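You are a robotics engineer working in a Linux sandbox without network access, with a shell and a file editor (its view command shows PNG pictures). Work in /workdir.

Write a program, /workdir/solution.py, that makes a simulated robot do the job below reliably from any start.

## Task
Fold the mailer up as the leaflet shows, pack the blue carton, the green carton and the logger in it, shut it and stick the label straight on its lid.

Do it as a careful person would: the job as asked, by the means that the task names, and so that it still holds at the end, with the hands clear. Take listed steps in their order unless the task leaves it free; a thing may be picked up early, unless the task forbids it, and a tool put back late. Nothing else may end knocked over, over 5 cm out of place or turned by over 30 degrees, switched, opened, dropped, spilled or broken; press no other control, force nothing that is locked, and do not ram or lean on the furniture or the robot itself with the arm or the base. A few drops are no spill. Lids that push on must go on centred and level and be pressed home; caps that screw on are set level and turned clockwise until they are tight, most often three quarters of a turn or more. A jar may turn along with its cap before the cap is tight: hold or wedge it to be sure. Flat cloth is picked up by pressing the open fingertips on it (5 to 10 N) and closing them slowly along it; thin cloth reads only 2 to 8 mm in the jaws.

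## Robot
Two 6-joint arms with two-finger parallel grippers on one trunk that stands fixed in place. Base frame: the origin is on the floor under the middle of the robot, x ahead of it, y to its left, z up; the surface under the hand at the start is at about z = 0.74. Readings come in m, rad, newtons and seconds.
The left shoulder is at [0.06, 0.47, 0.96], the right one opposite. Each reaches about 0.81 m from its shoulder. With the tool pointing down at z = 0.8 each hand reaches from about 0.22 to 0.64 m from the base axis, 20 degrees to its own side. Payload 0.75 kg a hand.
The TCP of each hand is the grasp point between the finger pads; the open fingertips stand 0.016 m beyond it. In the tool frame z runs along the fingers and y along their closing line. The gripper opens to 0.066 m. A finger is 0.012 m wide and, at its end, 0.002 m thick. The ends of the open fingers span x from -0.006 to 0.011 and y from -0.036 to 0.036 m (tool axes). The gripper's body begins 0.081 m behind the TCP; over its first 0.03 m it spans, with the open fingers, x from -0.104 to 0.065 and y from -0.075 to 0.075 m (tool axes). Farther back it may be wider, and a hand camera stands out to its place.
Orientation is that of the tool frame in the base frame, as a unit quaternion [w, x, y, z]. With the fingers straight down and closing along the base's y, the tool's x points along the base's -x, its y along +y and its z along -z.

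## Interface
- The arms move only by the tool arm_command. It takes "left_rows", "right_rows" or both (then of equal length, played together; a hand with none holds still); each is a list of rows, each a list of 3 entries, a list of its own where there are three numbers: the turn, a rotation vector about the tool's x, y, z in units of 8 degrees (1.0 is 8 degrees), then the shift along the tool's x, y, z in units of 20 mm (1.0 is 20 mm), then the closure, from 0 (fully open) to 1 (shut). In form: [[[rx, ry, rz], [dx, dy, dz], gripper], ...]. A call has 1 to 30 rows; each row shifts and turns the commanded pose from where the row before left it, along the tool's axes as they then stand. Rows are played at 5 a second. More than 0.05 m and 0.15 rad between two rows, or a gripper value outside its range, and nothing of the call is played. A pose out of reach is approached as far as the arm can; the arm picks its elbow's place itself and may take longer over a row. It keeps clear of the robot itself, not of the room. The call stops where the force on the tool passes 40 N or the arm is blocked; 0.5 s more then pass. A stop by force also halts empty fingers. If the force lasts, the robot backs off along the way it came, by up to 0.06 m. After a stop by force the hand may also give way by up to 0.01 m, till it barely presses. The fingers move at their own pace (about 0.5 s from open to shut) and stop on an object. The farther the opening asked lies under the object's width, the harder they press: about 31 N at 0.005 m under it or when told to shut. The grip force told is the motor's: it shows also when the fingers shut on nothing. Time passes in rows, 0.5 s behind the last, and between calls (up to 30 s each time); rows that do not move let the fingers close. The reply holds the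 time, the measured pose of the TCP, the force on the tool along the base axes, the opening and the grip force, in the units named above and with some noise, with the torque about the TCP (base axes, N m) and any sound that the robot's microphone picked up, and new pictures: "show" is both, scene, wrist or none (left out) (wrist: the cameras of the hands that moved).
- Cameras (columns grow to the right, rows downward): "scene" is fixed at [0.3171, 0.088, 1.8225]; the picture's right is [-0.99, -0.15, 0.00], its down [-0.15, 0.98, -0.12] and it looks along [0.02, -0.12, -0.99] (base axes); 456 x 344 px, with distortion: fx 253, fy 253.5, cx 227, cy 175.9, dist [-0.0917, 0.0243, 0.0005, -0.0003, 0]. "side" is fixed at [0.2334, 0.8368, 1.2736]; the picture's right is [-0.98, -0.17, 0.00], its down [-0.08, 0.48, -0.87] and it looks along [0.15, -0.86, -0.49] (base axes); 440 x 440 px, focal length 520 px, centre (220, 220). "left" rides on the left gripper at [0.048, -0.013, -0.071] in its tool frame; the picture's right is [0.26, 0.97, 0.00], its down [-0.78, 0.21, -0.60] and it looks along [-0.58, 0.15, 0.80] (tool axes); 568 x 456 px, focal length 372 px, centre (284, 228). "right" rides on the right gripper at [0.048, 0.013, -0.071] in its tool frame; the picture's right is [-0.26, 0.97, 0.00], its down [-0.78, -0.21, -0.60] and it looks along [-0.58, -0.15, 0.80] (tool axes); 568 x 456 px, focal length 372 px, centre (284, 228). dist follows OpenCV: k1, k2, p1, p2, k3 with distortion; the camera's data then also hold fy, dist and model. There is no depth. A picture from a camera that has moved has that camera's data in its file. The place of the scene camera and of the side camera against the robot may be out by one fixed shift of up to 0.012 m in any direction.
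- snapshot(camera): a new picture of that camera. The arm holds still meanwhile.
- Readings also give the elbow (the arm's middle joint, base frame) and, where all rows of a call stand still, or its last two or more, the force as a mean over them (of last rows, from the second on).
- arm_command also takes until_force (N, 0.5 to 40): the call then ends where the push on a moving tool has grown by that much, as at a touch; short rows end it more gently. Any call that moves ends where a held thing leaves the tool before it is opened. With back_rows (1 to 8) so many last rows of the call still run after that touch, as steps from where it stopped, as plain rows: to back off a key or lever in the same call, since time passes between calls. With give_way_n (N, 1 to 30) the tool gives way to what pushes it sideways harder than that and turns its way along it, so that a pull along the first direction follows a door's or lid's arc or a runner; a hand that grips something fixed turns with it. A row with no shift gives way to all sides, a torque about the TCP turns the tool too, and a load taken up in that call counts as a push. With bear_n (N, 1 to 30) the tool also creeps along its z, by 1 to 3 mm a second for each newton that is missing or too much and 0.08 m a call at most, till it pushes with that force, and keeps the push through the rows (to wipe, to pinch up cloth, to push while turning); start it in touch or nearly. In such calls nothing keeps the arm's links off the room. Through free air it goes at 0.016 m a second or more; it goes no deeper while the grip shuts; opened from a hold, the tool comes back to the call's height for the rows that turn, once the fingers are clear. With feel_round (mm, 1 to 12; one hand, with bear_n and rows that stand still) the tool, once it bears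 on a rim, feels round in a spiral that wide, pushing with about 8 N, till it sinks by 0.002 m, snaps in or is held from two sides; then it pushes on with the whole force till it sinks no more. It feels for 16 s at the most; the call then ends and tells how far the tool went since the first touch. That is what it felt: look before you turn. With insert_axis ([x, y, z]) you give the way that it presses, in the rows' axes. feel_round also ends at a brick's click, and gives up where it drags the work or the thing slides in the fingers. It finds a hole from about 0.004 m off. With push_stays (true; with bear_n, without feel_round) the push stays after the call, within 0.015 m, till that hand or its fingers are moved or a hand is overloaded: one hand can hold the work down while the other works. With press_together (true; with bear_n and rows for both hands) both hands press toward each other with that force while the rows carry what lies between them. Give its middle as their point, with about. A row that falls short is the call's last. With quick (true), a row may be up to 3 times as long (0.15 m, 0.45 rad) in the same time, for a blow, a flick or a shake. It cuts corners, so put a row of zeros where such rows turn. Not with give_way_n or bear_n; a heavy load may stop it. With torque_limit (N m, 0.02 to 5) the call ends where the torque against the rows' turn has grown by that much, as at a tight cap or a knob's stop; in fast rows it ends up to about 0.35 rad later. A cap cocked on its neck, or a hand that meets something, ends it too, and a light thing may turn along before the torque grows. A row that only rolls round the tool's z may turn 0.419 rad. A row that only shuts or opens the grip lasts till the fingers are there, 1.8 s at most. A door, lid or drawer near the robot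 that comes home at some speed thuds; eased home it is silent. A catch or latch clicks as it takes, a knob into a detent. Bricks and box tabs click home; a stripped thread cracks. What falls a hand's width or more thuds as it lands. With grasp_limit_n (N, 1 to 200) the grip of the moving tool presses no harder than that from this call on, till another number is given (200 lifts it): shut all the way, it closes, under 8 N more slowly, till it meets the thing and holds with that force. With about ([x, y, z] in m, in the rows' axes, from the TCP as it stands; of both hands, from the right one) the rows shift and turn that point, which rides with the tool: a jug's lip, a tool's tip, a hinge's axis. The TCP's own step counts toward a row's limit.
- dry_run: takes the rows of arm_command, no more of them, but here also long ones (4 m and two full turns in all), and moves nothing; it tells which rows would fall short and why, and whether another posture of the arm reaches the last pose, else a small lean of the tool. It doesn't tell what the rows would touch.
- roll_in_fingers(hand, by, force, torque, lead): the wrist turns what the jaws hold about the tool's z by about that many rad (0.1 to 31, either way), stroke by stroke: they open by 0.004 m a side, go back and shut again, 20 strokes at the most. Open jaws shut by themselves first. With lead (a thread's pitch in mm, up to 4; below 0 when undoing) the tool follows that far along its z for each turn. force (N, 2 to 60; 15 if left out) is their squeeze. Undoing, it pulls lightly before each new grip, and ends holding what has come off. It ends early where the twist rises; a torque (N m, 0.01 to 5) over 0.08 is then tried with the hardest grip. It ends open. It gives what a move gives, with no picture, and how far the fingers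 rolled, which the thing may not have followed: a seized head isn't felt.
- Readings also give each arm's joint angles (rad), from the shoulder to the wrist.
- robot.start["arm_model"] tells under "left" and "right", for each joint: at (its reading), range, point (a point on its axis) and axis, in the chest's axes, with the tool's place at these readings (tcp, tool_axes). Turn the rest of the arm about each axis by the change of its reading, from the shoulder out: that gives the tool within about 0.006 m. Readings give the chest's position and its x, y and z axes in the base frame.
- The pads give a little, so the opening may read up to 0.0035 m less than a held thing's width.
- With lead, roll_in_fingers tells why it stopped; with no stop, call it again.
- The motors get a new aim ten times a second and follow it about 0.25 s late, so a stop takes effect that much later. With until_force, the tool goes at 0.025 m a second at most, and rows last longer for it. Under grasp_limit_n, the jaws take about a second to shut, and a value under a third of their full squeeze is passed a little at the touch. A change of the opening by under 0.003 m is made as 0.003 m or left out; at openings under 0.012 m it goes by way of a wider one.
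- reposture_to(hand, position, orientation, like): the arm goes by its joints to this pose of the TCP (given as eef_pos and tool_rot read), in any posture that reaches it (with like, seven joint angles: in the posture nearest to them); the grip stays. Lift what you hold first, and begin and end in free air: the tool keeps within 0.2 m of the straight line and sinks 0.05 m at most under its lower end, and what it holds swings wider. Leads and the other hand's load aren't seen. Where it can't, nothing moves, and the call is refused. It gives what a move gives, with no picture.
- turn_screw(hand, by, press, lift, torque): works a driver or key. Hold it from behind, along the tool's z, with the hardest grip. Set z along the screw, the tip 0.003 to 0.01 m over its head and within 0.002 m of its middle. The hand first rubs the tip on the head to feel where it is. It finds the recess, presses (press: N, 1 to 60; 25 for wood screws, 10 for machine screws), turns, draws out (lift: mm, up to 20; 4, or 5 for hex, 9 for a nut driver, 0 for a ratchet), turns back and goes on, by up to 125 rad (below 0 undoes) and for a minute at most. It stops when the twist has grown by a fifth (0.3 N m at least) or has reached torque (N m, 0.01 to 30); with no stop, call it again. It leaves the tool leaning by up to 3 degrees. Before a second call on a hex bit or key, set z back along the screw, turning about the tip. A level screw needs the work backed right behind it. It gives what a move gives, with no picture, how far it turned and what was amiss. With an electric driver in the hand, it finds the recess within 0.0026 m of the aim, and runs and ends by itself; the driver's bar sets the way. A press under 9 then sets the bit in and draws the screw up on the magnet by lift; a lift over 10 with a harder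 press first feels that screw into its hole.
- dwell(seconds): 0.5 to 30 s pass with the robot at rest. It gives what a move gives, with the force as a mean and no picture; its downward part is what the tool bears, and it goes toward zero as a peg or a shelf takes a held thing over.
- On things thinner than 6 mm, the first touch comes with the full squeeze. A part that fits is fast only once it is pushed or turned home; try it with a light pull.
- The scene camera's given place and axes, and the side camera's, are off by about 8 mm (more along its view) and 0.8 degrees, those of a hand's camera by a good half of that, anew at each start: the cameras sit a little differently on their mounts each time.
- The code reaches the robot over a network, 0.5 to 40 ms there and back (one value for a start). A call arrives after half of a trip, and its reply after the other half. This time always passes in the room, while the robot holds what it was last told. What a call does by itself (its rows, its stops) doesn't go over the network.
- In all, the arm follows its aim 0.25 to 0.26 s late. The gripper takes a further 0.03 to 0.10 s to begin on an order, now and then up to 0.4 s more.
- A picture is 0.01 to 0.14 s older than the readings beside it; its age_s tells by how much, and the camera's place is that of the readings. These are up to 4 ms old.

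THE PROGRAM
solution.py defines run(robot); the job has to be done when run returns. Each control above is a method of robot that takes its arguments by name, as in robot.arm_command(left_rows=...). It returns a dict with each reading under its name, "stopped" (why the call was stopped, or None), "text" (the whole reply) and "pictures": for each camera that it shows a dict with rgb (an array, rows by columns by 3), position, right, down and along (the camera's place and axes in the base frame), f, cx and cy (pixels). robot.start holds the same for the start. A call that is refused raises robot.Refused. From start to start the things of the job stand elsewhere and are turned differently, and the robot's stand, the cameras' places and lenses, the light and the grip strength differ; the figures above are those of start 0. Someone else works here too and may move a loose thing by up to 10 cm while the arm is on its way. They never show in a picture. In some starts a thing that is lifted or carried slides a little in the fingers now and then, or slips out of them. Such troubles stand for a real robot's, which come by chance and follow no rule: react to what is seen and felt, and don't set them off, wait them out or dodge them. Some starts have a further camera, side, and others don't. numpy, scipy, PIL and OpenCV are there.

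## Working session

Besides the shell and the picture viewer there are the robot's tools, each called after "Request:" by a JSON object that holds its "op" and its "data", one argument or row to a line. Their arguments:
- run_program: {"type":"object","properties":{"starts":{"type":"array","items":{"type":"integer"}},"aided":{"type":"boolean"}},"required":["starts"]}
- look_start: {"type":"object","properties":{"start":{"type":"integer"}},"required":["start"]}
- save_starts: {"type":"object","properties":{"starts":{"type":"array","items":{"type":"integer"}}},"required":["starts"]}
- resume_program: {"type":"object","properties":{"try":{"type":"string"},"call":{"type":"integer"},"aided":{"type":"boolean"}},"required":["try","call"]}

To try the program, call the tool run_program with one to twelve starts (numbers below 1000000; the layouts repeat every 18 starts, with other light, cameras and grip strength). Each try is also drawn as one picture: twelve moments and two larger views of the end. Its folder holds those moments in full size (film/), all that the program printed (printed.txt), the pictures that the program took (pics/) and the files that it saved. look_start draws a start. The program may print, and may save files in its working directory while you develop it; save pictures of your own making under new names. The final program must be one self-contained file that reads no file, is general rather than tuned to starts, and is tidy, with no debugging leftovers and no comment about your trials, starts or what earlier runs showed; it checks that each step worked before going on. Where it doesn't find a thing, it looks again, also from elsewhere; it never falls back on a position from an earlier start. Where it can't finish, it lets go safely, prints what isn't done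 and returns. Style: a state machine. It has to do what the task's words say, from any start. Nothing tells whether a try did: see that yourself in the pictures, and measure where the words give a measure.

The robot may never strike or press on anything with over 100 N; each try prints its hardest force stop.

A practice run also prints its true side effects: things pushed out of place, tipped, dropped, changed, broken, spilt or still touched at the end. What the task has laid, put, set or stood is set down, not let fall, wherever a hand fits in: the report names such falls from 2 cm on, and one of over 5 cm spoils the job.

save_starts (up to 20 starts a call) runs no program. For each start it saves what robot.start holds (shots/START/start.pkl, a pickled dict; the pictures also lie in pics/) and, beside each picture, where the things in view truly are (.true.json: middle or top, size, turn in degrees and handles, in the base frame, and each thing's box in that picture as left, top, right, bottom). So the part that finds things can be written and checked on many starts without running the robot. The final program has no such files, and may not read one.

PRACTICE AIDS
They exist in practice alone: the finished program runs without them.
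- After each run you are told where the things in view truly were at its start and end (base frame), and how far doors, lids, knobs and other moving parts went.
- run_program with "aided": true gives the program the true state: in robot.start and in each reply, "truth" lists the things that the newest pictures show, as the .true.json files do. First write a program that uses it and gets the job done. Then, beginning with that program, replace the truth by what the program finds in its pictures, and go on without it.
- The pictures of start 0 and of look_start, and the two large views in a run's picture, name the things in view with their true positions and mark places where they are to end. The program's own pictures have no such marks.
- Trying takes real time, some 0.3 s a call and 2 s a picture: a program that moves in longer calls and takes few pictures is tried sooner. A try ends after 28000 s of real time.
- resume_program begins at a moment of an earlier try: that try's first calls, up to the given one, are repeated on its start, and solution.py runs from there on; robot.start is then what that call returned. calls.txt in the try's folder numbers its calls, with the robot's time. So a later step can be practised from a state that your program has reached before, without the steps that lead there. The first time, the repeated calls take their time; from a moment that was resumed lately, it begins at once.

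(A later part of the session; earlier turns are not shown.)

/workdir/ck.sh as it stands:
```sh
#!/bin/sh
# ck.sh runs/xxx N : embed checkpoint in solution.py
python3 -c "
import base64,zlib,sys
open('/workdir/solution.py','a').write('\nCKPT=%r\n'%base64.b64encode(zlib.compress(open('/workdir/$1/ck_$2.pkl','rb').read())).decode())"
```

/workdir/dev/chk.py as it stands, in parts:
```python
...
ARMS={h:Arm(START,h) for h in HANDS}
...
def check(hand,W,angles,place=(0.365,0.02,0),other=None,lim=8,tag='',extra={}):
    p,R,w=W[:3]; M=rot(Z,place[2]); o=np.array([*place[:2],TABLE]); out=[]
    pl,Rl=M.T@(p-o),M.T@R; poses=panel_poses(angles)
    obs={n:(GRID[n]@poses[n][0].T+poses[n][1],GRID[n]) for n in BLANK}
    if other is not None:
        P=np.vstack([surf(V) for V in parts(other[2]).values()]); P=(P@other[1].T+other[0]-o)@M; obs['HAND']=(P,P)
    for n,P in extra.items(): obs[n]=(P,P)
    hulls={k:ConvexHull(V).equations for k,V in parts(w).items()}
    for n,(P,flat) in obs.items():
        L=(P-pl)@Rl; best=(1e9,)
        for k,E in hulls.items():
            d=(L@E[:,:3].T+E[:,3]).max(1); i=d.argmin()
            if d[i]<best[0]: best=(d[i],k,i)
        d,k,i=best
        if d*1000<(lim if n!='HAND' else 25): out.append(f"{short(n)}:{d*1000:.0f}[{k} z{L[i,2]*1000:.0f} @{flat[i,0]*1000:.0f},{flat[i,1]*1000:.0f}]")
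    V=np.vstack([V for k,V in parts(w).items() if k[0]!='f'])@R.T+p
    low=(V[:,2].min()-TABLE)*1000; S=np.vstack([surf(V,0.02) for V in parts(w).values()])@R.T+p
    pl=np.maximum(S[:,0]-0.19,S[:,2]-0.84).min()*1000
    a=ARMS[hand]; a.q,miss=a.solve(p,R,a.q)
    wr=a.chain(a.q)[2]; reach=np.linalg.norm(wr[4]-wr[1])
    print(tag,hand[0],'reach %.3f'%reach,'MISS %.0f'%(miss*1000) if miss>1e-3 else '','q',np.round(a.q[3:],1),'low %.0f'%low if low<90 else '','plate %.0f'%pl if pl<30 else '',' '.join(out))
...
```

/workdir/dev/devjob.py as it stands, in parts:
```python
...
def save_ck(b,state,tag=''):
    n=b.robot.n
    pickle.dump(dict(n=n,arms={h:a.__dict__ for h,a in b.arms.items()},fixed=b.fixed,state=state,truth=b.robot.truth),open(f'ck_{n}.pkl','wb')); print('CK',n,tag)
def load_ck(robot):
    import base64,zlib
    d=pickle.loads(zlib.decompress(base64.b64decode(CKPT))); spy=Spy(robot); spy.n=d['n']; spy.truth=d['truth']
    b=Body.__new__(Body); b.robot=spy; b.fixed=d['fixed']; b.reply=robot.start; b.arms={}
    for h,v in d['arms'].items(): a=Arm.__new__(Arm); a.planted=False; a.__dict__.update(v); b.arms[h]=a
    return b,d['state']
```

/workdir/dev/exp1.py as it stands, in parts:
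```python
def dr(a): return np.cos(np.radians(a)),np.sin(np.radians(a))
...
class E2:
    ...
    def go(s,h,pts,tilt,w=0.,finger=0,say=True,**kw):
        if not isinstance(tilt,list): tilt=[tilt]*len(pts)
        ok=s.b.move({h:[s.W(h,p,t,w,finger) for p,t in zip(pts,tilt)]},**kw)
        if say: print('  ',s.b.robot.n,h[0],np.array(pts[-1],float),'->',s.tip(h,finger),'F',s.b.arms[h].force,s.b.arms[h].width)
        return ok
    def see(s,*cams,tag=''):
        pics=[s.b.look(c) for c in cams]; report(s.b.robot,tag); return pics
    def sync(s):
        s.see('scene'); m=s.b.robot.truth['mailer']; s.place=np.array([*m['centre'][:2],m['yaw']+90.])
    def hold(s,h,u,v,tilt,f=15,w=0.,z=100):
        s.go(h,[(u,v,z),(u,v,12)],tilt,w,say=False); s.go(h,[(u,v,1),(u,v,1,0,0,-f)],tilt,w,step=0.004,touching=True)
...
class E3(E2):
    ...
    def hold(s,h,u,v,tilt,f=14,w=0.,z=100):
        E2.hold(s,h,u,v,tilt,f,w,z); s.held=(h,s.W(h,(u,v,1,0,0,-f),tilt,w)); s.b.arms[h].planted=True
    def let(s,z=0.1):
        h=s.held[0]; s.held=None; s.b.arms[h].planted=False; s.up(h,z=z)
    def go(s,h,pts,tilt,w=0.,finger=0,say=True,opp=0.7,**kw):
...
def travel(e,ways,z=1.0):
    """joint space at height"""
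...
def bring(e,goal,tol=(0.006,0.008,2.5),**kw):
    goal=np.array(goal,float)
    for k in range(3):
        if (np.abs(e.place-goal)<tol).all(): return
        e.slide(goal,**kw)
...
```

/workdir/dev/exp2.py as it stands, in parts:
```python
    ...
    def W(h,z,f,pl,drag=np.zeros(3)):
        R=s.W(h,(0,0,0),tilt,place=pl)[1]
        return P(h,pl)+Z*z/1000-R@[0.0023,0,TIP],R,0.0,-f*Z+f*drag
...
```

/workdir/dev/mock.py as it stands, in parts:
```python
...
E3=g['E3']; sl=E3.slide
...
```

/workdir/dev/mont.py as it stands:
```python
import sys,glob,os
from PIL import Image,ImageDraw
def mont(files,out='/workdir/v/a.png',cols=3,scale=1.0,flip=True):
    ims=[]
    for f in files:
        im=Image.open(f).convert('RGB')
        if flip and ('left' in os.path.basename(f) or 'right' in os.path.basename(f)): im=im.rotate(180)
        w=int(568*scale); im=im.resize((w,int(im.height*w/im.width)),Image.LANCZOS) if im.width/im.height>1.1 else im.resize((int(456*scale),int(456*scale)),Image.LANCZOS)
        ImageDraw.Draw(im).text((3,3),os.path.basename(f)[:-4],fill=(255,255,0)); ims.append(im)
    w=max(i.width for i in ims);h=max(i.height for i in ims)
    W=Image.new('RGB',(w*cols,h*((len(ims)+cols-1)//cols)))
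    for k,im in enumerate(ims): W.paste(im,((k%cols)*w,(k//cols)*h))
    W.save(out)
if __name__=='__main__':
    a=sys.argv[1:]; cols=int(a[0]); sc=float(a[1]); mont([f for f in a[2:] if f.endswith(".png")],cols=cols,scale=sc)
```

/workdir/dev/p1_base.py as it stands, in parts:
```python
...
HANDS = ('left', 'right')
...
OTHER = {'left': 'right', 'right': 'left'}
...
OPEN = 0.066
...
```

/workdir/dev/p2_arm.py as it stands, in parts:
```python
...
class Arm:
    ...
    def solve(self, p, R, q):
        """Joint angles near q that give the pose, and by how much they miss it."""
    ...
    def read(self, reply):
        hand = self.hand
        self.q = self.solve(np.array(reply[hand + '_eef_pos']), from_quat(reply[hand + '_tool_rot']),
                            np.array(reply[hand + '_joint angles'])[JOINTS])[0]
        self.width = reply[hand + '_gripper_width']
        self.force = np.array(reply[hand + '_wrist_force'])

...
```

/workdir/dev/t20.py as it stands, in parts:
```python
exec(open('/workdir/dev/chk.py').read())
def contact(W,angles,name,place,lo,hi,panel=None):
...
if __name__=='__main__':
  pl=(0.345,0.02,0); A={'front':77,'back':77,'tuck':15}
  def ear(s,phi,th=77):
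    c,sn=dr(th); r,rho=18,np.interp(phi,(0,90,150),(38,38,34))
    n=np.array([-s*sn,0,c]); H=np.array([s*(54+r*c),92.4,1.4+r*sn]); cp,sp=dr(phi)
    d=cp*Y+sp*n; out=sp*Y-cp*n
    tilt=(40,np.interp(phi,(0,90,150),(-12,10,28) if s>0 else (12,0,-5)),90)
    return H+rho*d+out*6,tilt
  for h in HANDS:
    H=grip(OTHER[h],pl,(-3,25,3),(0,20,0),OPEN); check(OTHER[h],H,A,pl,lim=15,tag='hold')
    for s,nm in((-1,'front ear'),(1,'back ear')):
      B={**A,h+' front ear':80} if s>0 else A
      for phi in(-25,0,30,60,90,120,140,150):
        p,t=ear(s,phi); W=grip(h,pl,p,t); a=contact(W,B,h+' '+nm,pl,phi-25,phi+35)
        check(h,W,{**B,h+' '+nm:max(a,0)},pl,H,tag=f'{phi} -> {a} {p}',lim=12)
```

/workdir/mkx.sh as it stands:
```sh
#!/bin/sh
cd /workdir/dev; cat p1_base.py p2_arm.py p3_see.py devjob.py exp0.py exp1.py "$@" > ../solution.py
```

```bash
cd /workdir && python3 - <<'EOF'
s=open('dev/chk.py').read()
s=s.replace("a=ARMS[hand]; a.q,miss=a.solve(p,R,a.q)","""a=ARMS[hand]; sols=[a.solve(p,R,np.array([a.at[0]*0+ (1 if hand=='left' else 1)*0.8,0.0,1.2,0,1.0,r])) for r in (-2,-0.7,0.7,2)]
    a.q,miss=min(sols,key=lambda s:(s[1]>1e-3)*100*(1+s[1])+10*(s[0][4]<0)+abs(s[0][3]))""")
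open('dev/chk.py','w').write(s)
s=open('dev/t20.py').read()
s=s.replace("r,rho=18,","r,rho=24,").replace("tilt=(40,np.interp(phi,(0,90,150),(-12,10,28) if s>0 else (12,0,-5)),90)","tilt=(np.interp(phi,(0,45,120),(42,42,20)),np.interp(phi,(0,45,100),(-10,5,22)),-90) if s>0 else (18,np.interp(phi,(0,90),(-12,0)),-90)").replace("(-3,25,3)","(-3,55,3)").replace("(0.345,0.02,0)","(0.36,0.02,0)")
open('dev/t20.py','w').write(s)
EOF
python3 dev/t20.py
```

```text
hold r reach 0.490  q [-0.4  0.8  1.4] low 63  floor:-1[f-1 z15 @-6,-90] lid:12[d405 z-72 @183,-84] Rwing:12[d405 z-72 @184,-84] Router:4[f-1 z13 @-12,-96]
-25 -> 10.0 [-80.3 124.3  19.9] l reach 0.369  q [0.6 0.7 1.8] low 74  Lfear:-2[f-1 z-15 @-101,125]
0 -> 28.0 [-65.2 130.4  23.4] l reach 0.376  q [0.6 0.7 1.8] low 77  Lfear:0[f-1 z-9 @-97,133]
30 -> 45.0 [-45.9 128.3  27.9] l reach 0.381  q [0.5 0.7 1.8] low 85  Lfear:-0[f-1 z-3 @-94,138]
60 -> 65.0 [-30.3 116.6  31.5] l reach 0.389  q [0.5 0.6 1.9]   Lfear:-0[f-1 z0 @-92,140]
90 -> 90.0 [-22.4  98.4  33.3] l reach 0.396  q [0.4 0.6 2. ]   Lfear:-0[f+1 z16 @-80,128]
120 -> 121.0 [-26.1  79.6  32.5] l reach 0.408  q [0.4 0.6 2.1]   Lfear:-0[f+1 z13 @-83,128] HAND:21[cam z-50 @-11,20]
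140 -> 143.0 [-33.2  69.7  30.8] l reach 0.410  q [0.4 0.6 2.1]   Lfear:0[f+1 z-3 @-101,125] HAND:14[cam z-58 @-26,20]
150 -> 153.0 [-37.8  66.   29.8] l reach 0.410  q [0.4 0.6 2.1]   front:9[f+1 z-16 @-109,92] Lfear:-0[f+1 z-4 @-101,125] HAND:11[cam z-60 @-48,20]
-25 -> -11.0 [ 80.3 124.3  19.9] l reach 0.458  q [1.  0.9 1.2] low 16  Lbear:7[f+1 z-2 @100,127] Lwing:5[cam z-66 @183,130]
0 -> 8.0 [ 65.2 130.4  23.4] l reach 0.441  q [1.  0.9 1.2] low 20  Lbear:-0[f+1 z-0 @94,136] Lwing:8[cam z-64 @184,130]
30 -> 35.0 [ 45.9 128.3  27.9] l reach 0.389  q [1.3 0.7 0.9] low 28  Lbear:0[f+1 z1 @92,140] Lwing:9[cam z-62 @187,130]
60 -> 61.0 [ 30.3 116.6  31.5] l reach 0.357  q [1.6 0.4 0.8] low 39  Lbear:-0[f+1 z3 @89,142]
90 -> 89.0 [22.4 98.4 33.3] l reach 0.356  q [1.6 0.1 0.9] low 56  Lbear:-0[f+1 z14 @81,134]
120 -> 118.0 [26.1 79.6 32.5] l reach 0.387  q [-0.5  0.2  3. ] low 73  Lbear:-0[f-1 z16 @81,128] Lfear:10[f+1 z-21 @-91,141] HAND:18[cam z-54 @-41,20]
140 -> 138.0 [33.2 69.7 30.8] l reach 0.399  q [-0.4  0.2  2.9] low 71  Lbear:0[f-1 z16 @81,128] Lfear:12[f+1 z-28 @-91,141] HAND:11[cam z-61 @-29,20]
150 -> 148.0 [37.8 66.  29.8] l reach 0.405  q [-0.4  0.2  2.9] low 70  lid:11[body z-70 @198,84] Lbear:0[f-1 z16 @81,128] Lwing:8[body z-73 @183,130] HAND:8[cam z-64 @-25,20]
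hold l reach 0.455  q [-0.5  0.7  1.4] low 63  floor:-1[f+1 z15 @-6,90] lid:12[d405 z-72 @183,84] Lwing:12[d405 z-72 @184,84] Louter:4[f+1 z13 @-12,96]
-25 -> 10.0 [-80.3 124.3  19.9] r reach 0.398  q [0.6 0.7 1.9] low 74  Rfear:-2[f+1 z-15 @-101,-125]
0 -> 28.0 [-65.2 130.4  23.4] r reach 0.404  q [0.6 0.7 1.9] low 77  Rfear:0[f+1 z-9 @-97,-133]
30 -> 45.0 [-45.9 128.3  27.9] r reach 0.408  q [0.5 0.7 2. ] low 85  Rfear:-0[f+1 z-3 @-94,-138]
60 -> 65.0 [-30.3 116.6  31.5] r reach 0.417  q [0.4 0.6 2. ]   Rfear:-0[f+1 z0 @-92,-140]
90 -> 90.0 [-22.4  98.4  33.3] r reach 0.426  q [0.4 0.6 2.1]   Rfear:-0[f-1 z16 @-80,-130]
120 -> 121.0 [-26.1  79.6  32.5] r reach 0.438  q [0.3 0.6 2.2]   Rfear:-0[f-1 z8 @-89,-127] HAND:21[cam z-50 @-11,-20]
140 -> 143.0 [-33.2  69.7  30.8] r reach 0.441  q [0.3 0.6 2.2]   Rfear:0[f-1 z-3 @-101,-125] HAND:14[cam z-58 @-26,-20]
150 -> 153.0 [-37.8  66.   29.8] r reach 0.442  q [0.3 0.6 2.3]   front:9[f-1 z-16 @-109,-92] Rfear:-0[f-1 z-4 @-101,-125] HAND:11[cam z-60 @-48,-20]
-25 -> -11.0 [ 80.3 124.3  19.9] r reach 0.475  q [1.  0.9 1.3] low 16  Rbear:7[f-1 z-2 @100,-127] Rwing:5[cam z-66 @183,-130]
0 -> 8.0 [ 65.2 130.4  23.4] r reach 0.458  q [1.  0.9 1.2] low 20  Rbear:-0[f-1 z-0 @94,-136] Rwing:8[cam z-64 @184,-130]
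30 -> 35.0 [ 45.9 128.3  27.9] r reach 0.409  q [1.3 0.6 1. ] low 28  Rbear:0[f-1 z1 @92,-140] Rwing:9[cam z-62 @187,-130]
60 -> 61.0 [ 30.3 116.6  31.5] r reach 0.381  q [1.5 0.4 0.9] low 39  Rbear:-0[f-1 z3 @89,-142]
90 -> 90.0 [22.4 98.4 33.3] r reach 0.385  q [0.7 0.1 1.8] low 56  Rbear:0[f-1 z15 @81,-133]
120 -> 120.0 [26.1 79.6 32.5] r reach 0.419  q [-0.4  0.3  3. ] low 73  Rbear:0[f+1 z16 @81,-130] Rfear:10[f-1 z-21 @-91,-141] HAND:18[cam z-54 @-41,-20]
140 -> 139.0 [33.2 69.7 30.8] r reach 0.431  q [-0.4  0.3  2.9] low 71  Rbear:0[f+1 z16 @81,-130] Rfear:12[f-1 z-28 @-91,-141] HAND:11[cam z-61 @-29,-20]
150 -> 148.0 [37.8 66.  29.8] r reach 0.437  q [-0.4  0.3  2.9] low 70  lid:11[body z-70 @198,-84] Rbear:0[f+1 z16 @81,-130] Rwing:8[body z-73 @183,-130] HAND:8[cam z-64 @-25,-20]
```

```bash
cd /workdir && python3 - <<'EOF'
s=open('dev/t20.py').read()
s=s.replace("tilt=(np.interp(phi,(0,45,120),(42,42,20)),np.interp(phi,(0,45,100),(-10,5,22)),-90) if s>0 else (18,np.interp(phi,(0,90),(-12,0)),-90)","tilt=(np.interp(phi,(30,60,90,140),(42,32,14,8)),np.interp(phi,(0,30,60,90,140),(-8,0,5,12,15)),-90) if s>0 else (12,np.interp(phi,(0,60),(-6,0)),-90)").replace("(-3,55,3),(0,20,0),OPEN","(-5,52,3),(15,0,-90),0.05").replace("for phi in(-25,","for phi in(-35,").replace("phi-25,phi+35","phi-25,phi+55")
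s=s.replace("for h in HANDS:","for h in HANDS[:1]:")
open('dev/t20.py','w').write(s)
EOF
python3 dev/t20.py
```

```text
hold r reach 0.481  q [0.3 0.7 2.3] low 71  floor:-0[f+1 z15 @21,-57] front:5[f-1 z-45 @-109,-92] back:14[f+1 z-45 @109,-92] lid:3[body z-78 @146,-84] Rbear:13[f+1 z-46 @106,-107] Rfear:5[f-1 z-44 @-107,-98] Rwing:2[body z-82 @142,-115]
-35 -> 6.0 [-85.4 120.1  18.8] l reach 0.369  q [0.4 0.6 2.1]  plate 20 Lfear:-0[f-1 z-17 @-105,116]
0 -> 27.0 [-65.2 130.4  23.4] l reach 0.375  q [0.4 0.6 2.1]   Lfear:0[f-1 z-9 @-99,129]
30 -> 45.0 [-45.9 128.3  27.9] l reach 0.382  q [0.3 0.6 2.1]   Lfear:-0[f-1 z-3 @-95,135]
60 -> 67.0 [-30.3 116.6  31.5] l reach 0.394  q [0.3 0.6 2.2]   Lfear:0[f-1 z0 @-93,139]
90 -> 91.0 [-22.4  98.4  33.3] l reach 0.413  q [0.2 0.7 2.2]   Lfear:0[f+1 z16 @-80,128]
120 -> 124.0 [-26.1  79.6  32.5] l reach 0.424  q [0.2 0.7 2.3]   Lfear:0[f+1 z-4 @-101,125]
140 -> 145.0 [-33.2  69.7  30.8] l reach 0.427  q [0.2 0.7 2.3]   Lfear:0[f+1 z-3 @-100,126]
150 -> 155.0 [-37.8  66.   29.8] l reach 0.427  q [0.2 0.7 2.3]   front:10[f+1 z-14 @-109,92] Lfear:0[f+1 z-2 @-100,127]
-35 -> -15.0 [ 85.4 120.1  18.8] l reach 0.457  q [1.  0.9 1.2] low 16  Lbear:9[f+1 z-5 @103,122] Lwing:2[cam z-70 @183,130]
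0 -> 9.0 [ 65.2 130.4  23.4] l reach 0.434  q [1.1 0.9 1.1] low 21  Lbear:0[f+1 z-0 @94,136] Lwing:8[cam z-63 @184,130]
30 -> 35.0 [ 45.9 128.3  27.9] l reach 0.389  q [1.3 0.7 0.9] low 28  Lbear:0[f+1 z1 @92,140] Lwing:9[cam z-62 @187,130]
60 -> 61.0 [ 30.3 116.6  31.5] l reach 0.380  q [1.1 0.5 1.3] low 56  Lbear:-0[f+1 z3 @90,140]
90 -> 90.0 [22.4 98.4 33.3] l reach 0.408  q [0.  0.4 2.4]   Lbear:-0[f+1 z13 @81,134] Lwing:7[body z-74 @190,129]
120 -> 120.0 [26.1 79.6 32.5] l reach 0.430  q [-0.1  0.5  2.6]   lid:8[body z-73 @196,84] Lbear:-0[f-1 z-0 @98,130] Lwing:6[body z-75 @189,130]
140 -> 139.0 [33.2 69.7 30.8] l reach 0.446  q [-0.2  0.6  2.6]   lid:4[body z-78 @197,84] tuck:11[body z-90 @214,60] Lbear:0[f-1 z-0 @97,131] Lwing:3[body z-78 @193,111]
150 -> 148.0 [37.8 66.  29.8] l reach 0.452  q [-0.2  0.6  2.6]   lid:0[body z-81 @199,75] tuck:7[body z-92 @214,60] Lbear:-0[f-1 z15 @81,128] Lwing:-1[body z-82 @193,117]
```

```bash
cd /workdir && cat > dev/e22.py <<'EOF'
def ear(s,phi,th=77):
    c,sn=dr(th); r,rho=24,np.interp(phi,(0,90,150),(38,38,34))
    n=np.array([-s*sn,0,c]); H=np.array([s*(54+r*c),92.4,1.4+r*sn]); cp,sp=dr(phi)
    d=cp*Y+sp*n; out=sp*Y-cp*n
    tilt=(np.interp(phi,(30,60,90,140),(42,32,14,8)),np.interp(phi,(0,30,60,90,140),(-8,0,5,12,15)),-90) if s>0 else (12,np.interp(phi,(0,60),(-6,0)),-90)
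    return H+rho*d+out*6,tilt
def ears(e,h):
    b=e.b; o=OTHER[h]; HT=(15,0,-90)
    p,t=ear(-1,-42)
    e.travel({o:e.W(o,(-8,52,110),HT,0.044),h:e.W(h,(p[0],p[1]+10,110),t)})
    e.hold(o,-8,52,HT,16,0.044); e.sync()
    def sweep(s,L,**k): P=[ear(s,a) for a in L]; e.go(h,[p for p,t in P],[t for p,t in P],touching=True,step=0.012,**k)
    e.go(h,[p+[0,10,0]],t)
    sweep(-1,[-42,-20,0,20,40,60]); e.see(h); sweep(-1,[80,100,116,132],rest=20); e.see(h)
    sweep(-1,[110,90,70,55]); e.see(h)
    p,t=ear(1,-30)
    e.go(h,[(-30,135,70),(30,175,60),(p[0],175,40),p+[0,20,3]],[ear(-1,55)[1],t,t,t])
    sweep(1,[-30,-15,0,15,30,45,60]); e.see(h); sweep(1,[75,90,105,120,138],rest=20); e.see(h)
    sweep(1,[120,105,90,75,60]); p,t=ear(1,60); e.go(h,[p+[0,50,50]],t); e.let(); e.see(h,'side'); e.sync()
def run(robot):
    b,place=load_ck(robot); e=E3(b,place); e.sync()
    e.bring([0.36,0.02,0.]); save_ck(b,e.place)
    ears(e,'left'); save_ck(b,e.place); ears(e,'right'); save_ck(b,e.place)
EOF
cat >> dev/exp2.py <<'EOF'
_slide=slide
E3.slide=lambda s,goal: _slide(s,goal,spot=(-6,165),tilt=(15,0,-90))
EOF
./mkx.sh exp2.py e22.py && ./ck.sh runs/041_start17 152 && python3 dev/mock.py
```

```text
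mock ok 54 calls 365 rows
```

Request:
{"op": "resume_program", "data": {
  "try": "041_start17",
  "call": 152,
  "aided": true
}}

```text
start 17: the program ran to its end; ended at 293 s after 53 calls; force stops 2, the hardest at 54 N; side effects: none; picture: runs/042_start17/film.png
truly, at the start (base frame, m): mailer middle [0.34, 0.048, 0.741], turned -90.0 degrees; blue carton middle [0.439, 0.474, 0.763], turned -26.0 degrees; mailer inside top [0.344, 0.048, 0.743], turned -90.0 degrees; green carton middle [0.406, 0.407, 0.758], turned -26.0 degrees; logger middle [0.374, 0.342, 0.757], turned -26.0 degrees; label middle [0.359, -0.316, 0.815], turned -83.0 degrees; mailer front wall middle [0.258, 0.048, 0.741], turned to -0.0 degrees (shut 90.0, open 0.0); mailer right front ear middle [0.26, -0.068, 0.741], turned to -0.0 degrees (shut 90.0, open 0.0); mailer right outer wall middle [0.34, -0.075, 0.741], turned to -0.0 degrees (shut 90.0, open 0.0); mailer right wall top middle [0.34, -0.106, 0.741], turned to 0.0 degrees (shut 90.0, open 0.0); mailer back wall middle [0.421, 0.049, 0.741], turned to -0.0 degrees (shut 90.0, open 0.0); mailer right inner wall middle [0.34, -0.136, 0.741], turned to 0.0 degrees (shut 90.0, open 0.0); mailer right back ear middle [0.42, -0.067, 0.741], turned to 0.0 degrees (shut 90.0, open 0.0); mailer left front ear middle [0.259, 0.164, 0.741], turned to -0.0 degrees (shut 90.0, open 0.0); mailer left outer wall middle [0.339, 0.172, 0.741], turned to -0.0 degrees (shut 90.0, open 0.0); mailer left wall top middle [0.339, 0.203, 0.741], turned to 0.0 degrees (shut 90.0, open 0.0)
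truly, at the end (base frame, m): mailer middle [0.376, 0.016, 0.741], turned -97.0 degrees; blue carton middle [0.439, 0.474, 0.763], turned -26.0 degrees; mailer inside top [0.38, 0.016, 0.743], turned -97.0 degrees; green carton middle [0.406, 0.407, 0.758], turned -26.0 degrees; logger middle [0.374, 0.342, 0.757], turned -26.0 degrees; label middle [0.359, -0.316, 0.815], turned -83.0 degrees; mailer right inner wall middle [0.353, -0.167, 0.742], turned to 0.4 degrees (shut 90.0, open 0.0); mailer right lid wing middle [0.454, -0.099, 0.843], turned to 0.3 degrees (shut 90.0, open 0.0); mailer right wall top middle [0.357, -0.137, 0.742], turned to -0.4 degrees (shut 90.0, open 0.0); mailer right back ear middle [0.424, -0.107, 0.766], turned to -0.8 degrees (shut 90.0, open 0.0); mailer right outer wall middle [0.36, -0.107, 0.742], turned to 0.1 degrees (shut 90.0, open 0.0); mailer left lid wing middle [0.476, 0.108, 0.844], turned to 11.8 degrees (shut 90.0, open 0.0); mailer lid middle [0.467, 0.005, 0.842], turned to -0.6 degrees (shut 90.0, open 0.0); mailer right front ear middle [0.324, -0.078, 0.773], turned to 72.4 degrees (shut 90.0, open 0.0); mailer tuck flap middle [0.488, 0.002, 0.915], turned to 14.6 degrees (shut 90.0, open 0.0); mailer left front ear middle [0.348, 0.124, 0.772], turned to 61.3 degrees (shut 90.0, open 0.0)
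truly, parts that move: mailer front wall turns from 90 (shut) to 0 (open) degrees: -0 at the start, -0 to 87.6 on the way, 74.1 at the end; mailer right front ear turns from 90 (shut) to 0 (open) degrees: -0 at the start, -0 to 127.7 on the way, 72.4 at the end; mailer right outer wall turns from 90 (shut) to 0 (open) degrees: -0 at the start, -0 to 2.5 on the way, 0.1 at the end; mailer right wall top turns from 90 (shut) to 0 (open) degrees: 0 at the start, -0.5 to 0.7 on the way, -0.4 at the end; mailer back wall turns from 90 (shut) to 0 (open) degrees: -0 at the start, -0.1 to 80 on the way, 69.5 at the end; mailer right inner wall turns from 90 (shut) to 0 (open) degrees: 0 at the start, 0 to 0.6 on the way, 0.4 at the end; mailer right back ear turns from 90 (shut) to 0 (open) degrees: 0 at the start, -0.8 to 0 on the way, -0.8 at the end; mailer left front ear turns from 90 (shut) to 0 (open) degrees: -0 at the start, -0 to 134.8 on the way, 61.3 at the end
7.3 -3.7 -5.1] w0.0 | H [-4.4 55.5  2.6] [ 2.4  0.7 26.5]
[181]  back=70 front=74 Lbear=53 Lfear=77 Lwing=12 lid=-1 Rbear=-1 | [0.375, 0.018, 0.741] -7.0 tilt 0
[182]  front=74 Lbear=53 Lfear=77 Lwing=12 lid=-1 | [0.375, 0.018, 0.741] -7.0 tilt 0
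CK 182 
   185 l [ -8.  52.   1.   0.   0. -16.] -> [-8.6 52.9  1.2] F [ 5.  -2.9 24.7] w43.9
[186]  back=70 front=74 Lbear=53 Lfear=73 Lwing=12 lid=-1 tuck=15 | [0.375, 0.017, 0.741] -7.0 tilt 0
   187 r [-88.5 126.6  18.1] -> [-88.5 128.   18.2] F [0.2 0.2 3. ] w0.0 | H [-8.8 53.9  1.2] [ 4.9 -3.2 24.9]
   188 r [-30.3 116.6  31.5] -> [-31.7 116.5  30.9] F [-6.2 -6.8  2.2] w0.0 | H [-8.8 54.   1.2] [ 4.5 -2.5 24.4]
[189]  back=70 front=80 Lbear=53 Lfear=60 Rbear=-1 Rfear=65 | [0.375, 0.017, 0.741] -7.0 tilt 0
   190 r [-30.   73.3  31.6] -> [-27.6  74.7  30.8] F [-3.8 -7.8  1.2] w0.0 | H [-8.9 54.   1.2] [ 3.8 -2.7 24.8]
[191]  back=70 front=76 Lbear=53 Lfear=61 Rbear=-1 Rfear=128 | [0.375, 0.017, 0.741] -7.0 tilt 0
   192 r [-32.4 119.1  31. ] -> [-31.  118.5  31.2] F [ 5.4  7.7 -5. ] w0.0 | H [-8.9 54.   1.2] [ 2.9 -1.7 24.8]
[193]  back=70 front=74 Lbear=53 Lfear=61 Rbear=-1 Rfear=72 | [0.375, 0.017, 0.741] -7.0 tilt 0
   > 194 stopped in row 10 (right hand): the force on the tool passed its limit at 40 N (the readings are from after the stop); the commanded pose is now the measured one
   194 r [ 83.  142.3  22.3] -> [ 53.8 170.7  64.9] F [-2.6 -1.1  4.3] w0.0 | H [-8.8 53.4  1.5] [ 1.3 -0.7  4.3]
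CUT
   > 195 stopped in row 4 (right hand): the force on the tool passed its limit at 54 N (the readings are from after the stop); the commanded pose is now the measured one
   195 r [ 30.3 116.6  31.5] -> [ 72.6 167.4  62. ] F [6.8 1.8 1.8] w0.0 | H [-8.4 53.   1.9] [-0.3 -0.7  1.3]
CUT
[196]  back=70 front=74 Lbear=53 Lfear=61 Rbear=-1 | [0.375, 0.016, 0.741] -7.0 tilt 0
   198 r [32.4 70.6 31. ] -> [27.  71.6 29.1] F [-4.  -7.1  1.1] w0.0 | H [-8.3 52.8  2.1] [ 0.1 -0.2  1.1]
[199]  back=70 front=74 Lbear=53 Lfear=61 Rbear=-1 Rfear=72 | [0.376, 0.016, 0.741] -7.0 tilt 0
   200 r [ 30.3 116.6  31.5] -> [ 28.5 116.4  33.2] F [ 1.7  1.3 11.7] w0.0 | H [-8.3 52.8  2.1] [-1.2 -0.1  1.4]
   201 r [ 30.3 166.6  81.5] -> [ 27.2 167.4  80. ] F [ 7.   5.6 -5.1] w0.0 | H [-8.2 52.7  2.2] [-0.2  0.   0.6]
[204]  back=70 front=74 Lbear=53 Lfear=61 Lwing=12 lid=-1 Rbear=-1 Rfear=72 tuck=15 | [0.376, 0.016, 0.741] -7.0 tilt 0
[205]  Lfear=61 Lwing=12 lid=-1 Rbear=-1 Rfear=72 tuck=15 | [0.376, 0.016, 0.741] -7.0 tilt 0
CK 205
```

```bash
cd /workdir && head -36 runs/042_start17/printed.txt | cut -c1-170; python3 dev/mont.py 4 0.7 $(ls runs/042_start17/pics/*left.png runs/042_start17/pics/*side.png runs/042_start17/pics/*right.png | head -12)
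```

```text
[153]  lid=1 Rbear=-1 tuck=15 | [0.329, 0.033, 0.742] 19.0 tilt 0
   slid [358.3  15.   -0.1]
   slid [361.6  24.    0.5]
[160]  Lbear=-1 Rbear=-1 | [0.363, 0.023, 0.741] 0.0 tilt 0
CK 160 
   163 r [ -8.  52.   1.   0.   0. -16.] -> [-9.3 49.3  2.9] F [ 4.4  7.3 22.9] w43.9
[164]  back=74 front=76 lid=1 Rbear=-1 tuck=15 | [0.363, 0.023, 0.741] 0.0 tilt 0
   165 l [-88.5 126.6  18.1] -> [-88.3 126.7  17.9] F [ 1.  -0.5  3.6] w0.0 | H [-9.2 49.4  2.9] [ 5.1  7.3 22.1]
   166 l [-30.3 116.6  31.5] -> [-31.7 115.3  30.3] F [-6.   5.3  1.6] w0.0 | H [-9.2 49.4  2.8] [ 3.4  6.3 23.2]
[167]  back=74 front=88 Lbear=-1 Lfear=64 Rbear=-1 | [0.363, 0.023, 0.741] 0.0 tilt 0
   168 l [-30.   73.3  31.6] -> [-27.9  74.2  31. ] F [-5.1  6.1  2.2] w0.0 | H [-9.3 49.5  2.8] [ 3.8  7.6 23.1]
[169]  back=74 front=78 Lbear=-1 Lfear=135 Rbear=-1 | [0.363, 0.023, 0.741] 0.0 tilt 0
   170 l [-32.4 119.1  31. ] -> [-32.1 118.5  30.7] F [ 5.9 -6.8 -3.9] w0.0 | H [-9.3 49.5  2.8] [ 4.8  6.  23.2]
[171]  back=74 front=74 Lbear=-1 Lfear=77 Rbear=-1 | [0.363, 0.023, 0.741] 0.0 tilt 0
   172 l [ 83.  142.3  22.3] -> [ 82.5 140.6  22.1] F [-7.3  3.   3.6] w0.0 | H [-9.4 49.7  2.8] [ 3.7  4.6 23.9]
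   173 l [ 30.3 116.6  31.5] -> [ 33.9 117.7  32.3] F [ 7.4 -2.5 -4.5] w0.0 | H [-9.5 49.8  2.8] [ 3.8  4.3 24. ]
[174]  back=80 front=74 Lbear=58 Lfear=77 Rbear=-1 | [0.363, 0.023, 0.741] 0.0 tilt 0
   175 l [32.4 70.6 31. ] -> [32.1 67.9 30.1] F [-5.   4.3  2.4] w0.0 | H [-4.3 55.6  2.6] [ 2.7  1.  26.3]
[176]  back=70 front=74 Lbear=53 Lfear=77 Rbear=-1 | [0.375, 0.017, 0.741] -7.0 tilt 0
   177 l [ 30.3 116.6  31.5] -> [ 31.7 117.5  30.3] F [ 1.5 -0.6  2.7] w0.0 | H [-4.4 55.5  2.6] [ 1.9  0.3 26.4]
   178 l [ 30.3 166.6  81.5] -> [ 30.7 166.6  80.5] F [ 7.3 -3.7 -5.1] w0.0 | H [-4.4 55.5  2.6] [ 2.4  0.7 26.5]
[181]  back=70 front=74 Lbear=53 Lfear=77 Lwing=12 lid=-1 Rbear=-1 | [0.375, 0.018, 0.741] -7.0 tilt 0
[182]  front=74 Lbear=53 Lfear=77 Lwing=12 lid=-1 | [0.375, 0.018, 0.741] -7.0 tilt 0
CK 182 
   185 l [ -8.  52.   1.   0.   0. -16.] -> [-8.6 52.9  1.2] F [ 5.  -2.9 24.7] w43.9
[186]  back=70 front=74 Lbear=53 Lfear=73 Lwing=12 lid=-1 tuck=15 | [0.375, 0.017, 0.741] -7.0 tilt 0
   187 r [-88.5 126.6  18.1] -> [-88.5 128.   18.2] F [0.2 0.2 3. ] w0.0 | H [-8.8 53.9  1.2] [ 4.9 -3.2 24.9]
   188 r [-30.3 116.6  31.5] -> [-31.7 116.5  30.9] F [-6.2 -6.8  2.2] w0.0 | H [-8.8 54.   1.2] [ 4.5 -2.5 24.4]
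[189]  back=70 front=80 Lbear=53 Lfear=60 Rbear=-1 Rfear=65 | [0.375, 0.017, 0.741] -7.0 tilt 0
   190 r [-30.   73.3  31.6] -> [-27.6  74.7  30.8] F [-3.8 -7.8  1.2] w0.0 | H [-8.9 54.   1.2] [ 3.8 -2.7 24.8]
[191]  back=70 front=76 Lbear=53 Lfear=61 Rbear=-1 Rfear=128 | [0.375, 0.017, 0.741] -7.0 tilt 0
   192 r [-32.4 119.1  31. ] -> [-31.  118.5  31.2] F [ 5.4  7.7 -5. ] w0.0 | H [-8.9 54.   1.2] [ 2.9 -1.7 24.8]
[193]  back=70 front=74 Lbear=53 Lfear=61 Rbear=-1 Rfear=72 | [0.375, 0.017, 0.741] -7.0 tilt 0
   > 194 stopped in row 10 (right hand): the force on the tool passed its limit at 40 N (the readings are from after the stop); the commanded pose is now the measured one
   194 r [ 83.  142.3  22.3] -> [ 53.8 170.7  64.9] F [-2.6 -1.1  4.3] w0.0 | H [-8.8 53.4  1.5] [ 1.3 -0.7  4.3]
CUT
```

View /workdir/v/a.png

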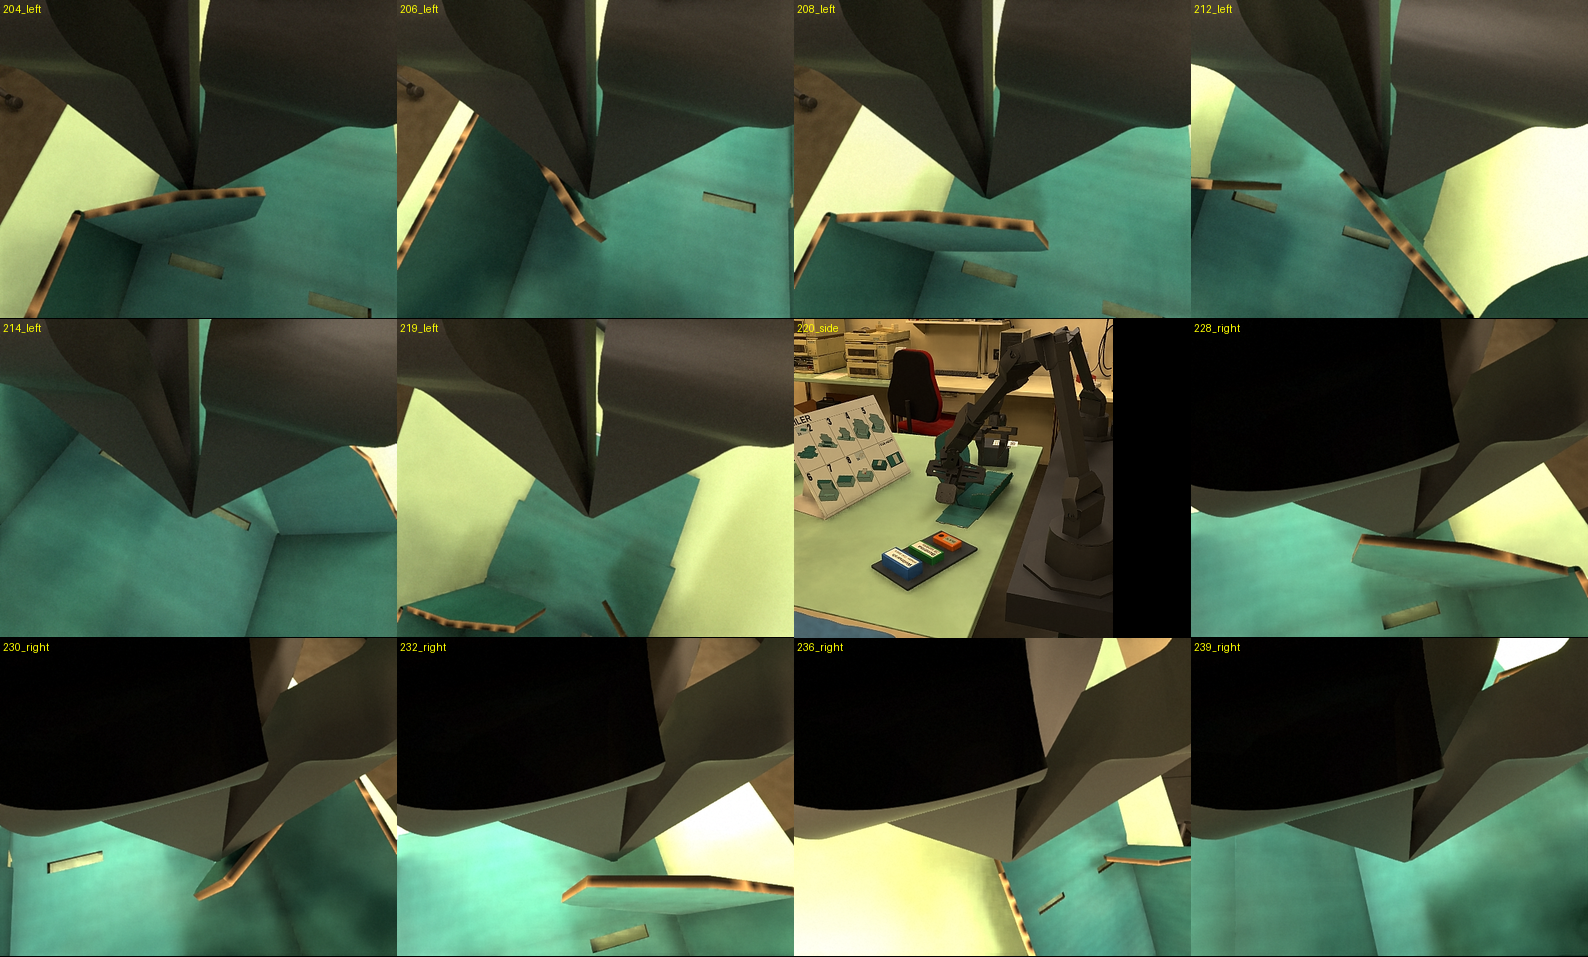

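```bash
cd /workdir && python3 - <<'EOF'
s=open('dev/t20.py').read()
import re
s=re.sub(r"tilt=\(np.interp.*\n","tilt=(np.interp(phi,(30,90,140),(16,8,4)),np.interp(phi,(0,60,140),(22,24,26)),-90) if s>0 else (10,np.interp(phi,(0,60),(-6,0)),-90)\n",s)
s=s.replace("np.interp(phi,(0,90,150),(38,38,34))","np.interp(phi,(0,90,150),(40,38,34))").replace("'back':77","'back':82").replace("(-5,52,3),(15,0,-90),0.05","(-12,40,3),(12,0,-90),0.04").replace("(-1,'front ear'),(1,'back ear')):","(1,'back ear'),):").replace("lim=12","lim=20")
open('dev/t20.py','w').write(s)
EOF
python3 dev/t20.py
```

```text
hold r reach 0.495  q [0.2 0.8 2.4] low 78  floor:-0[f+1 z15 @9,-45] front:4[f-1 z-44 @-109,-81] lid:2[body z-79 @144,-84] tuck:11[body z-146 @220,-53] Rfear:14[f-1 z-43 @-106,-92] Rwing:2[body z-80 @142,-97]
-35 -> 20.0 [ 86.5 121.7  18.5] l reach 0.408  q [-0.2  0.2  2.6] low 68  lid:1[cam z-71 @173,84] tuck:17[cam z-104 @215,80] Lbear:-1[f+1 z-26 @103,121] Lwing:-8[cam z-79 @172,120]
0 -> 30.0 [ 65.2 132.4  23.4] l reach 0.385  q [-0.3  0.2  2.7] low 73  lid:12[cam z-59 @177,84] Lbear:0[f+1 z-12 @97,133] Lwing:7[f-1 z-52 @156,130] Louter:17[f+1 z27 @55,146] Ltop:20[f+1 z24 @50,151]
30 -> 48.0 [ 45.3 129.5  28. ] l reach 0.371  q [-0.5  0.2  2.9] low 75  Lbear:0[f+1 z-5 @93,139] Lwing:12[body z-70 @190,130] Louter:18[f-1 z34 @41,141]
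60 -> 69.0 [ 29.7 116.9  31.6] l reach 0.377 MISS 10 q [-0.7  0.3  3.1] low 81  Lbear:-0[f+1 z-1 @91,141] Lfear:18[f+1 z-15 @-91,141] Lwing:15[body z-66 @199,108]
90 -> 92.0 [22.4 98.4 33.3] l reach 0.397 MISS 14 q [-0.7  0.4  3.1] low 84  lid:18[body z-64 @202,81] Lbear:-0[f+1 z2 @90,142] Lfear:11[f+1 z-14 @-91,141] Lwing:17[body z-64 @198,111]
120 -> 123.0 [26.1 79.6 32.5] l reach 0.420 MISS 11 q [-0.7  0.5  3.1] low 84  lid:16[body z-65 @199,84] Lbear:0[f-1 z10 @90,128] Lfear:11[f+1 z-18 @-91,141] Lwing:15[body z-66 @196,114] HAND:20[cam z-63 @-31,3]
140 -> 143.0 [33.2 69.7 30.8] l reach 0.435 MISS 6 q [-0.6  0.6  3.1] low 82  back:17[f+1 z33 @75,76] lid:11[body z-70 @199,84] tuck:18[body z-80 @214,43] Lbear:0[f-1 z14 @84,128] Lfear:13[f+1 z-23 @-91,141] Lwing:11[body z-70 @197,112] HAND:9[cam z-73 @-35,3]
150 -> 151.0 [37.8 66.  29.8] l reach 0.441 MISS 3 q [-0.6  0.6  3.1] low 81  back:14[f+1 z30 @75,73] lid:8[body z-73 @199,84] tuck:15[body z-83 @214,43] Lbear:-0[f-1 z14 @84,128] Lfear:15[f+1 z-26 @-91,141] Lwing:7[body z-74 @197,112] HAND:5[cam z-74 @-31,3]
```

```bash
cd /workdir && python3 - <<'EOF'
s=open('dev/t20.py').read()
import re
s=re.sub(r"tilt=\(np.interp.*\n","tilt=(np.interp(phi,(0,90,140),(4,6,10)),np.interp(phi,(0,60,140),(24,24,26)),90) if s>0 else (10,np.interp(phi,(0,60),(-6,0)),90)\n",s)
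s=s.replace("(-12,40,3),(12,0,-90),0.04","(-5,112,3),(0,19,0),OPEN").replace("(1,'back ear'),):","(-1,'front ear'),(1,'back ear')):").replace("'tuck':15}","'tuck':15,'right front ear':80,'right back ear':80}").replace("(0,90,150),(40,38,34)","(0,90,150),(42,38,34)").replace("-35,0,30,60,90,120,140,150","-30,0,30,60,90,120,140")
open('dev/t20.py','w').write(s)
EOF
python3 dev/t20.py
```

```text
hold r reach 0.441  q [-0.5  0.7  1.4] low 65  floor:-1[f+1 z15 @-9,-78] lid:3[d405 z-81 @185,-84] Rwing:3[d405 z-81 @185,-84] Router:-0[f-1 z15 @-10,-148] Rtop:2[f-1 z14 @-13,-151] Rinner:7[f-1 z12 @-19,-157]
-30 -> 6.0 [-84.9 125.8  18.9] l reach 0.374  q [ 0.3  0.6 -1. ]  plate 21 Lfear:-0[f+1 z-17 @-105,116]
0 -> 27.0 [-65.2 134.4  23.4] l reach 0.381  q [ 0.3  0.7 -1. ]   Lfear:-0[f+1 z-9 @-99,129] Louter:17[f+1 z32 @-55,150] Ltop:19[f+1 z32 @-51,152]
30 -> 48.0 [-44.6 130.6  28.2] l reach 0.390  q [ 0.3  0.7 -1. ]   Lfear:0[f+1 z-3 @-95,135]
60 -> 70.0 [-29.1 117.3  31.8] l reach 0.403  q [ 0.2  0.7 -0.9]   Lfear:-0[f+1 z0 @-93,139]
90 -> 97.0 [-22.4  98.4  33.3] l reach 0.422  q [ 0.2  0.7 -0.9]   lid:16[body z-65 @171,84] tuck:17[body z-145 @255,73] Lfear:0[f-1 z-4 @-101,125] Lwing:15[body z-66 @165,130]
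120 -> 129.0 [-26.1  79.6  32.5] l reach 0.433  q [ 0.2  0.7 -0.8]   lid:19[body z-63 @165,84] Lfear:0[f-1 z-2 @-100,127] Lwing:18[body z-63 @160,114] HAND:22[d405 z-62 @-55,-37]
140 -> 147.0 [-33.2  69.7  30.8] l reach 0.437  q [ 0.2  0.7 -0.8]   front:15[f-1 z-12 @-109,92] Lfear:-0[f-1 z-1 @-98,130] HAND:13[d405 z-71 @-52,-37]
-30 -> 25.0 [ 84.9 125.8  18.9] l reach 0.431  q [-0.6  0.5 -0.3] low 76  back:15[f-1 z-25 @108,92] lid:2[d405 z-82 @178,60] tuck:18[body z-114 @215,80] Lbear:-6[f-1 z-28 @105,116] Lfear:19[body z-62 @-100,126] Lwing:-19[body z-101 @196,116]
0 -> 46.0 [ 65.2 134.4  23.4] l reach 0.412  q [-0.6  0.5 -0.2] low 80  lid:17[d405 z-67 @175,69] Lbear:0[f-1 z-19 @99,129] Lwing:-8[body z-89 @197,114] Louter:17[f+1 z30 @55,140]
30 -> 57.0 [ 44.6 130.6  28.2] l reach 0.399  q [-0.6  0.5 -0.1] low 85  lid:17[body z-64 @185,84] Lbear:0[f-1 z-8 @94,138] Lwing:2[body z-79 @201,101] Louter:19[f+1 z35 @35,135]
60 -> 74.0 [ 29.1 117.3  31.8] l reach 0.398  q [-0.6  0.5 -0.1] low 88  lid:12[body z-70 @203,84] tuck:17[body z-78 @214,75] Lbear:-0[f-1 z-2 @91,141] Lfear:16[f-1 z-16 @-91,141] Lwing:11[body z-70 @201,101]
90 -> 96.0 [22.4 98.4 33.3] l reach 0.406  q [-0.7  0.5 -0. ] low 88  lid:18[body z-63 @200,84] Lbear:-0[f+1 z2 @99,129] Lfear:11[f-1 z-14 @-91,141] Lwing:17[body z-64 @198,111]
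120 -> 124.0 [26.1 79.6 32.5] l reach 0.416  q [-0.7  0.5 -0. ] low 85  lid:16[body z-65 @202,66] Lbear:0[f+1 z3 @97,131] Lfear:10[f-1 z-19 @-91,141] Lwing:15[body z-66 @194,121] HAND:16[d405 z-68 @-47,-37]
140 -> 143.0 [33.2 69.7 30.8] l reach 0.423  q [-0.7  0.5  0. ] low 81  back:17[f-1 z32 @75,76] lid:11[body z-70 @199,84] tuck:16[body z-75 @214,39] Lbear:0[f+1 z15 @84,128] Lfear:12[f-1 z-28 @-93,139] Lwing:11[body z-70 @193,117] HAND:10[d405 z-74 @-36,-37]
```

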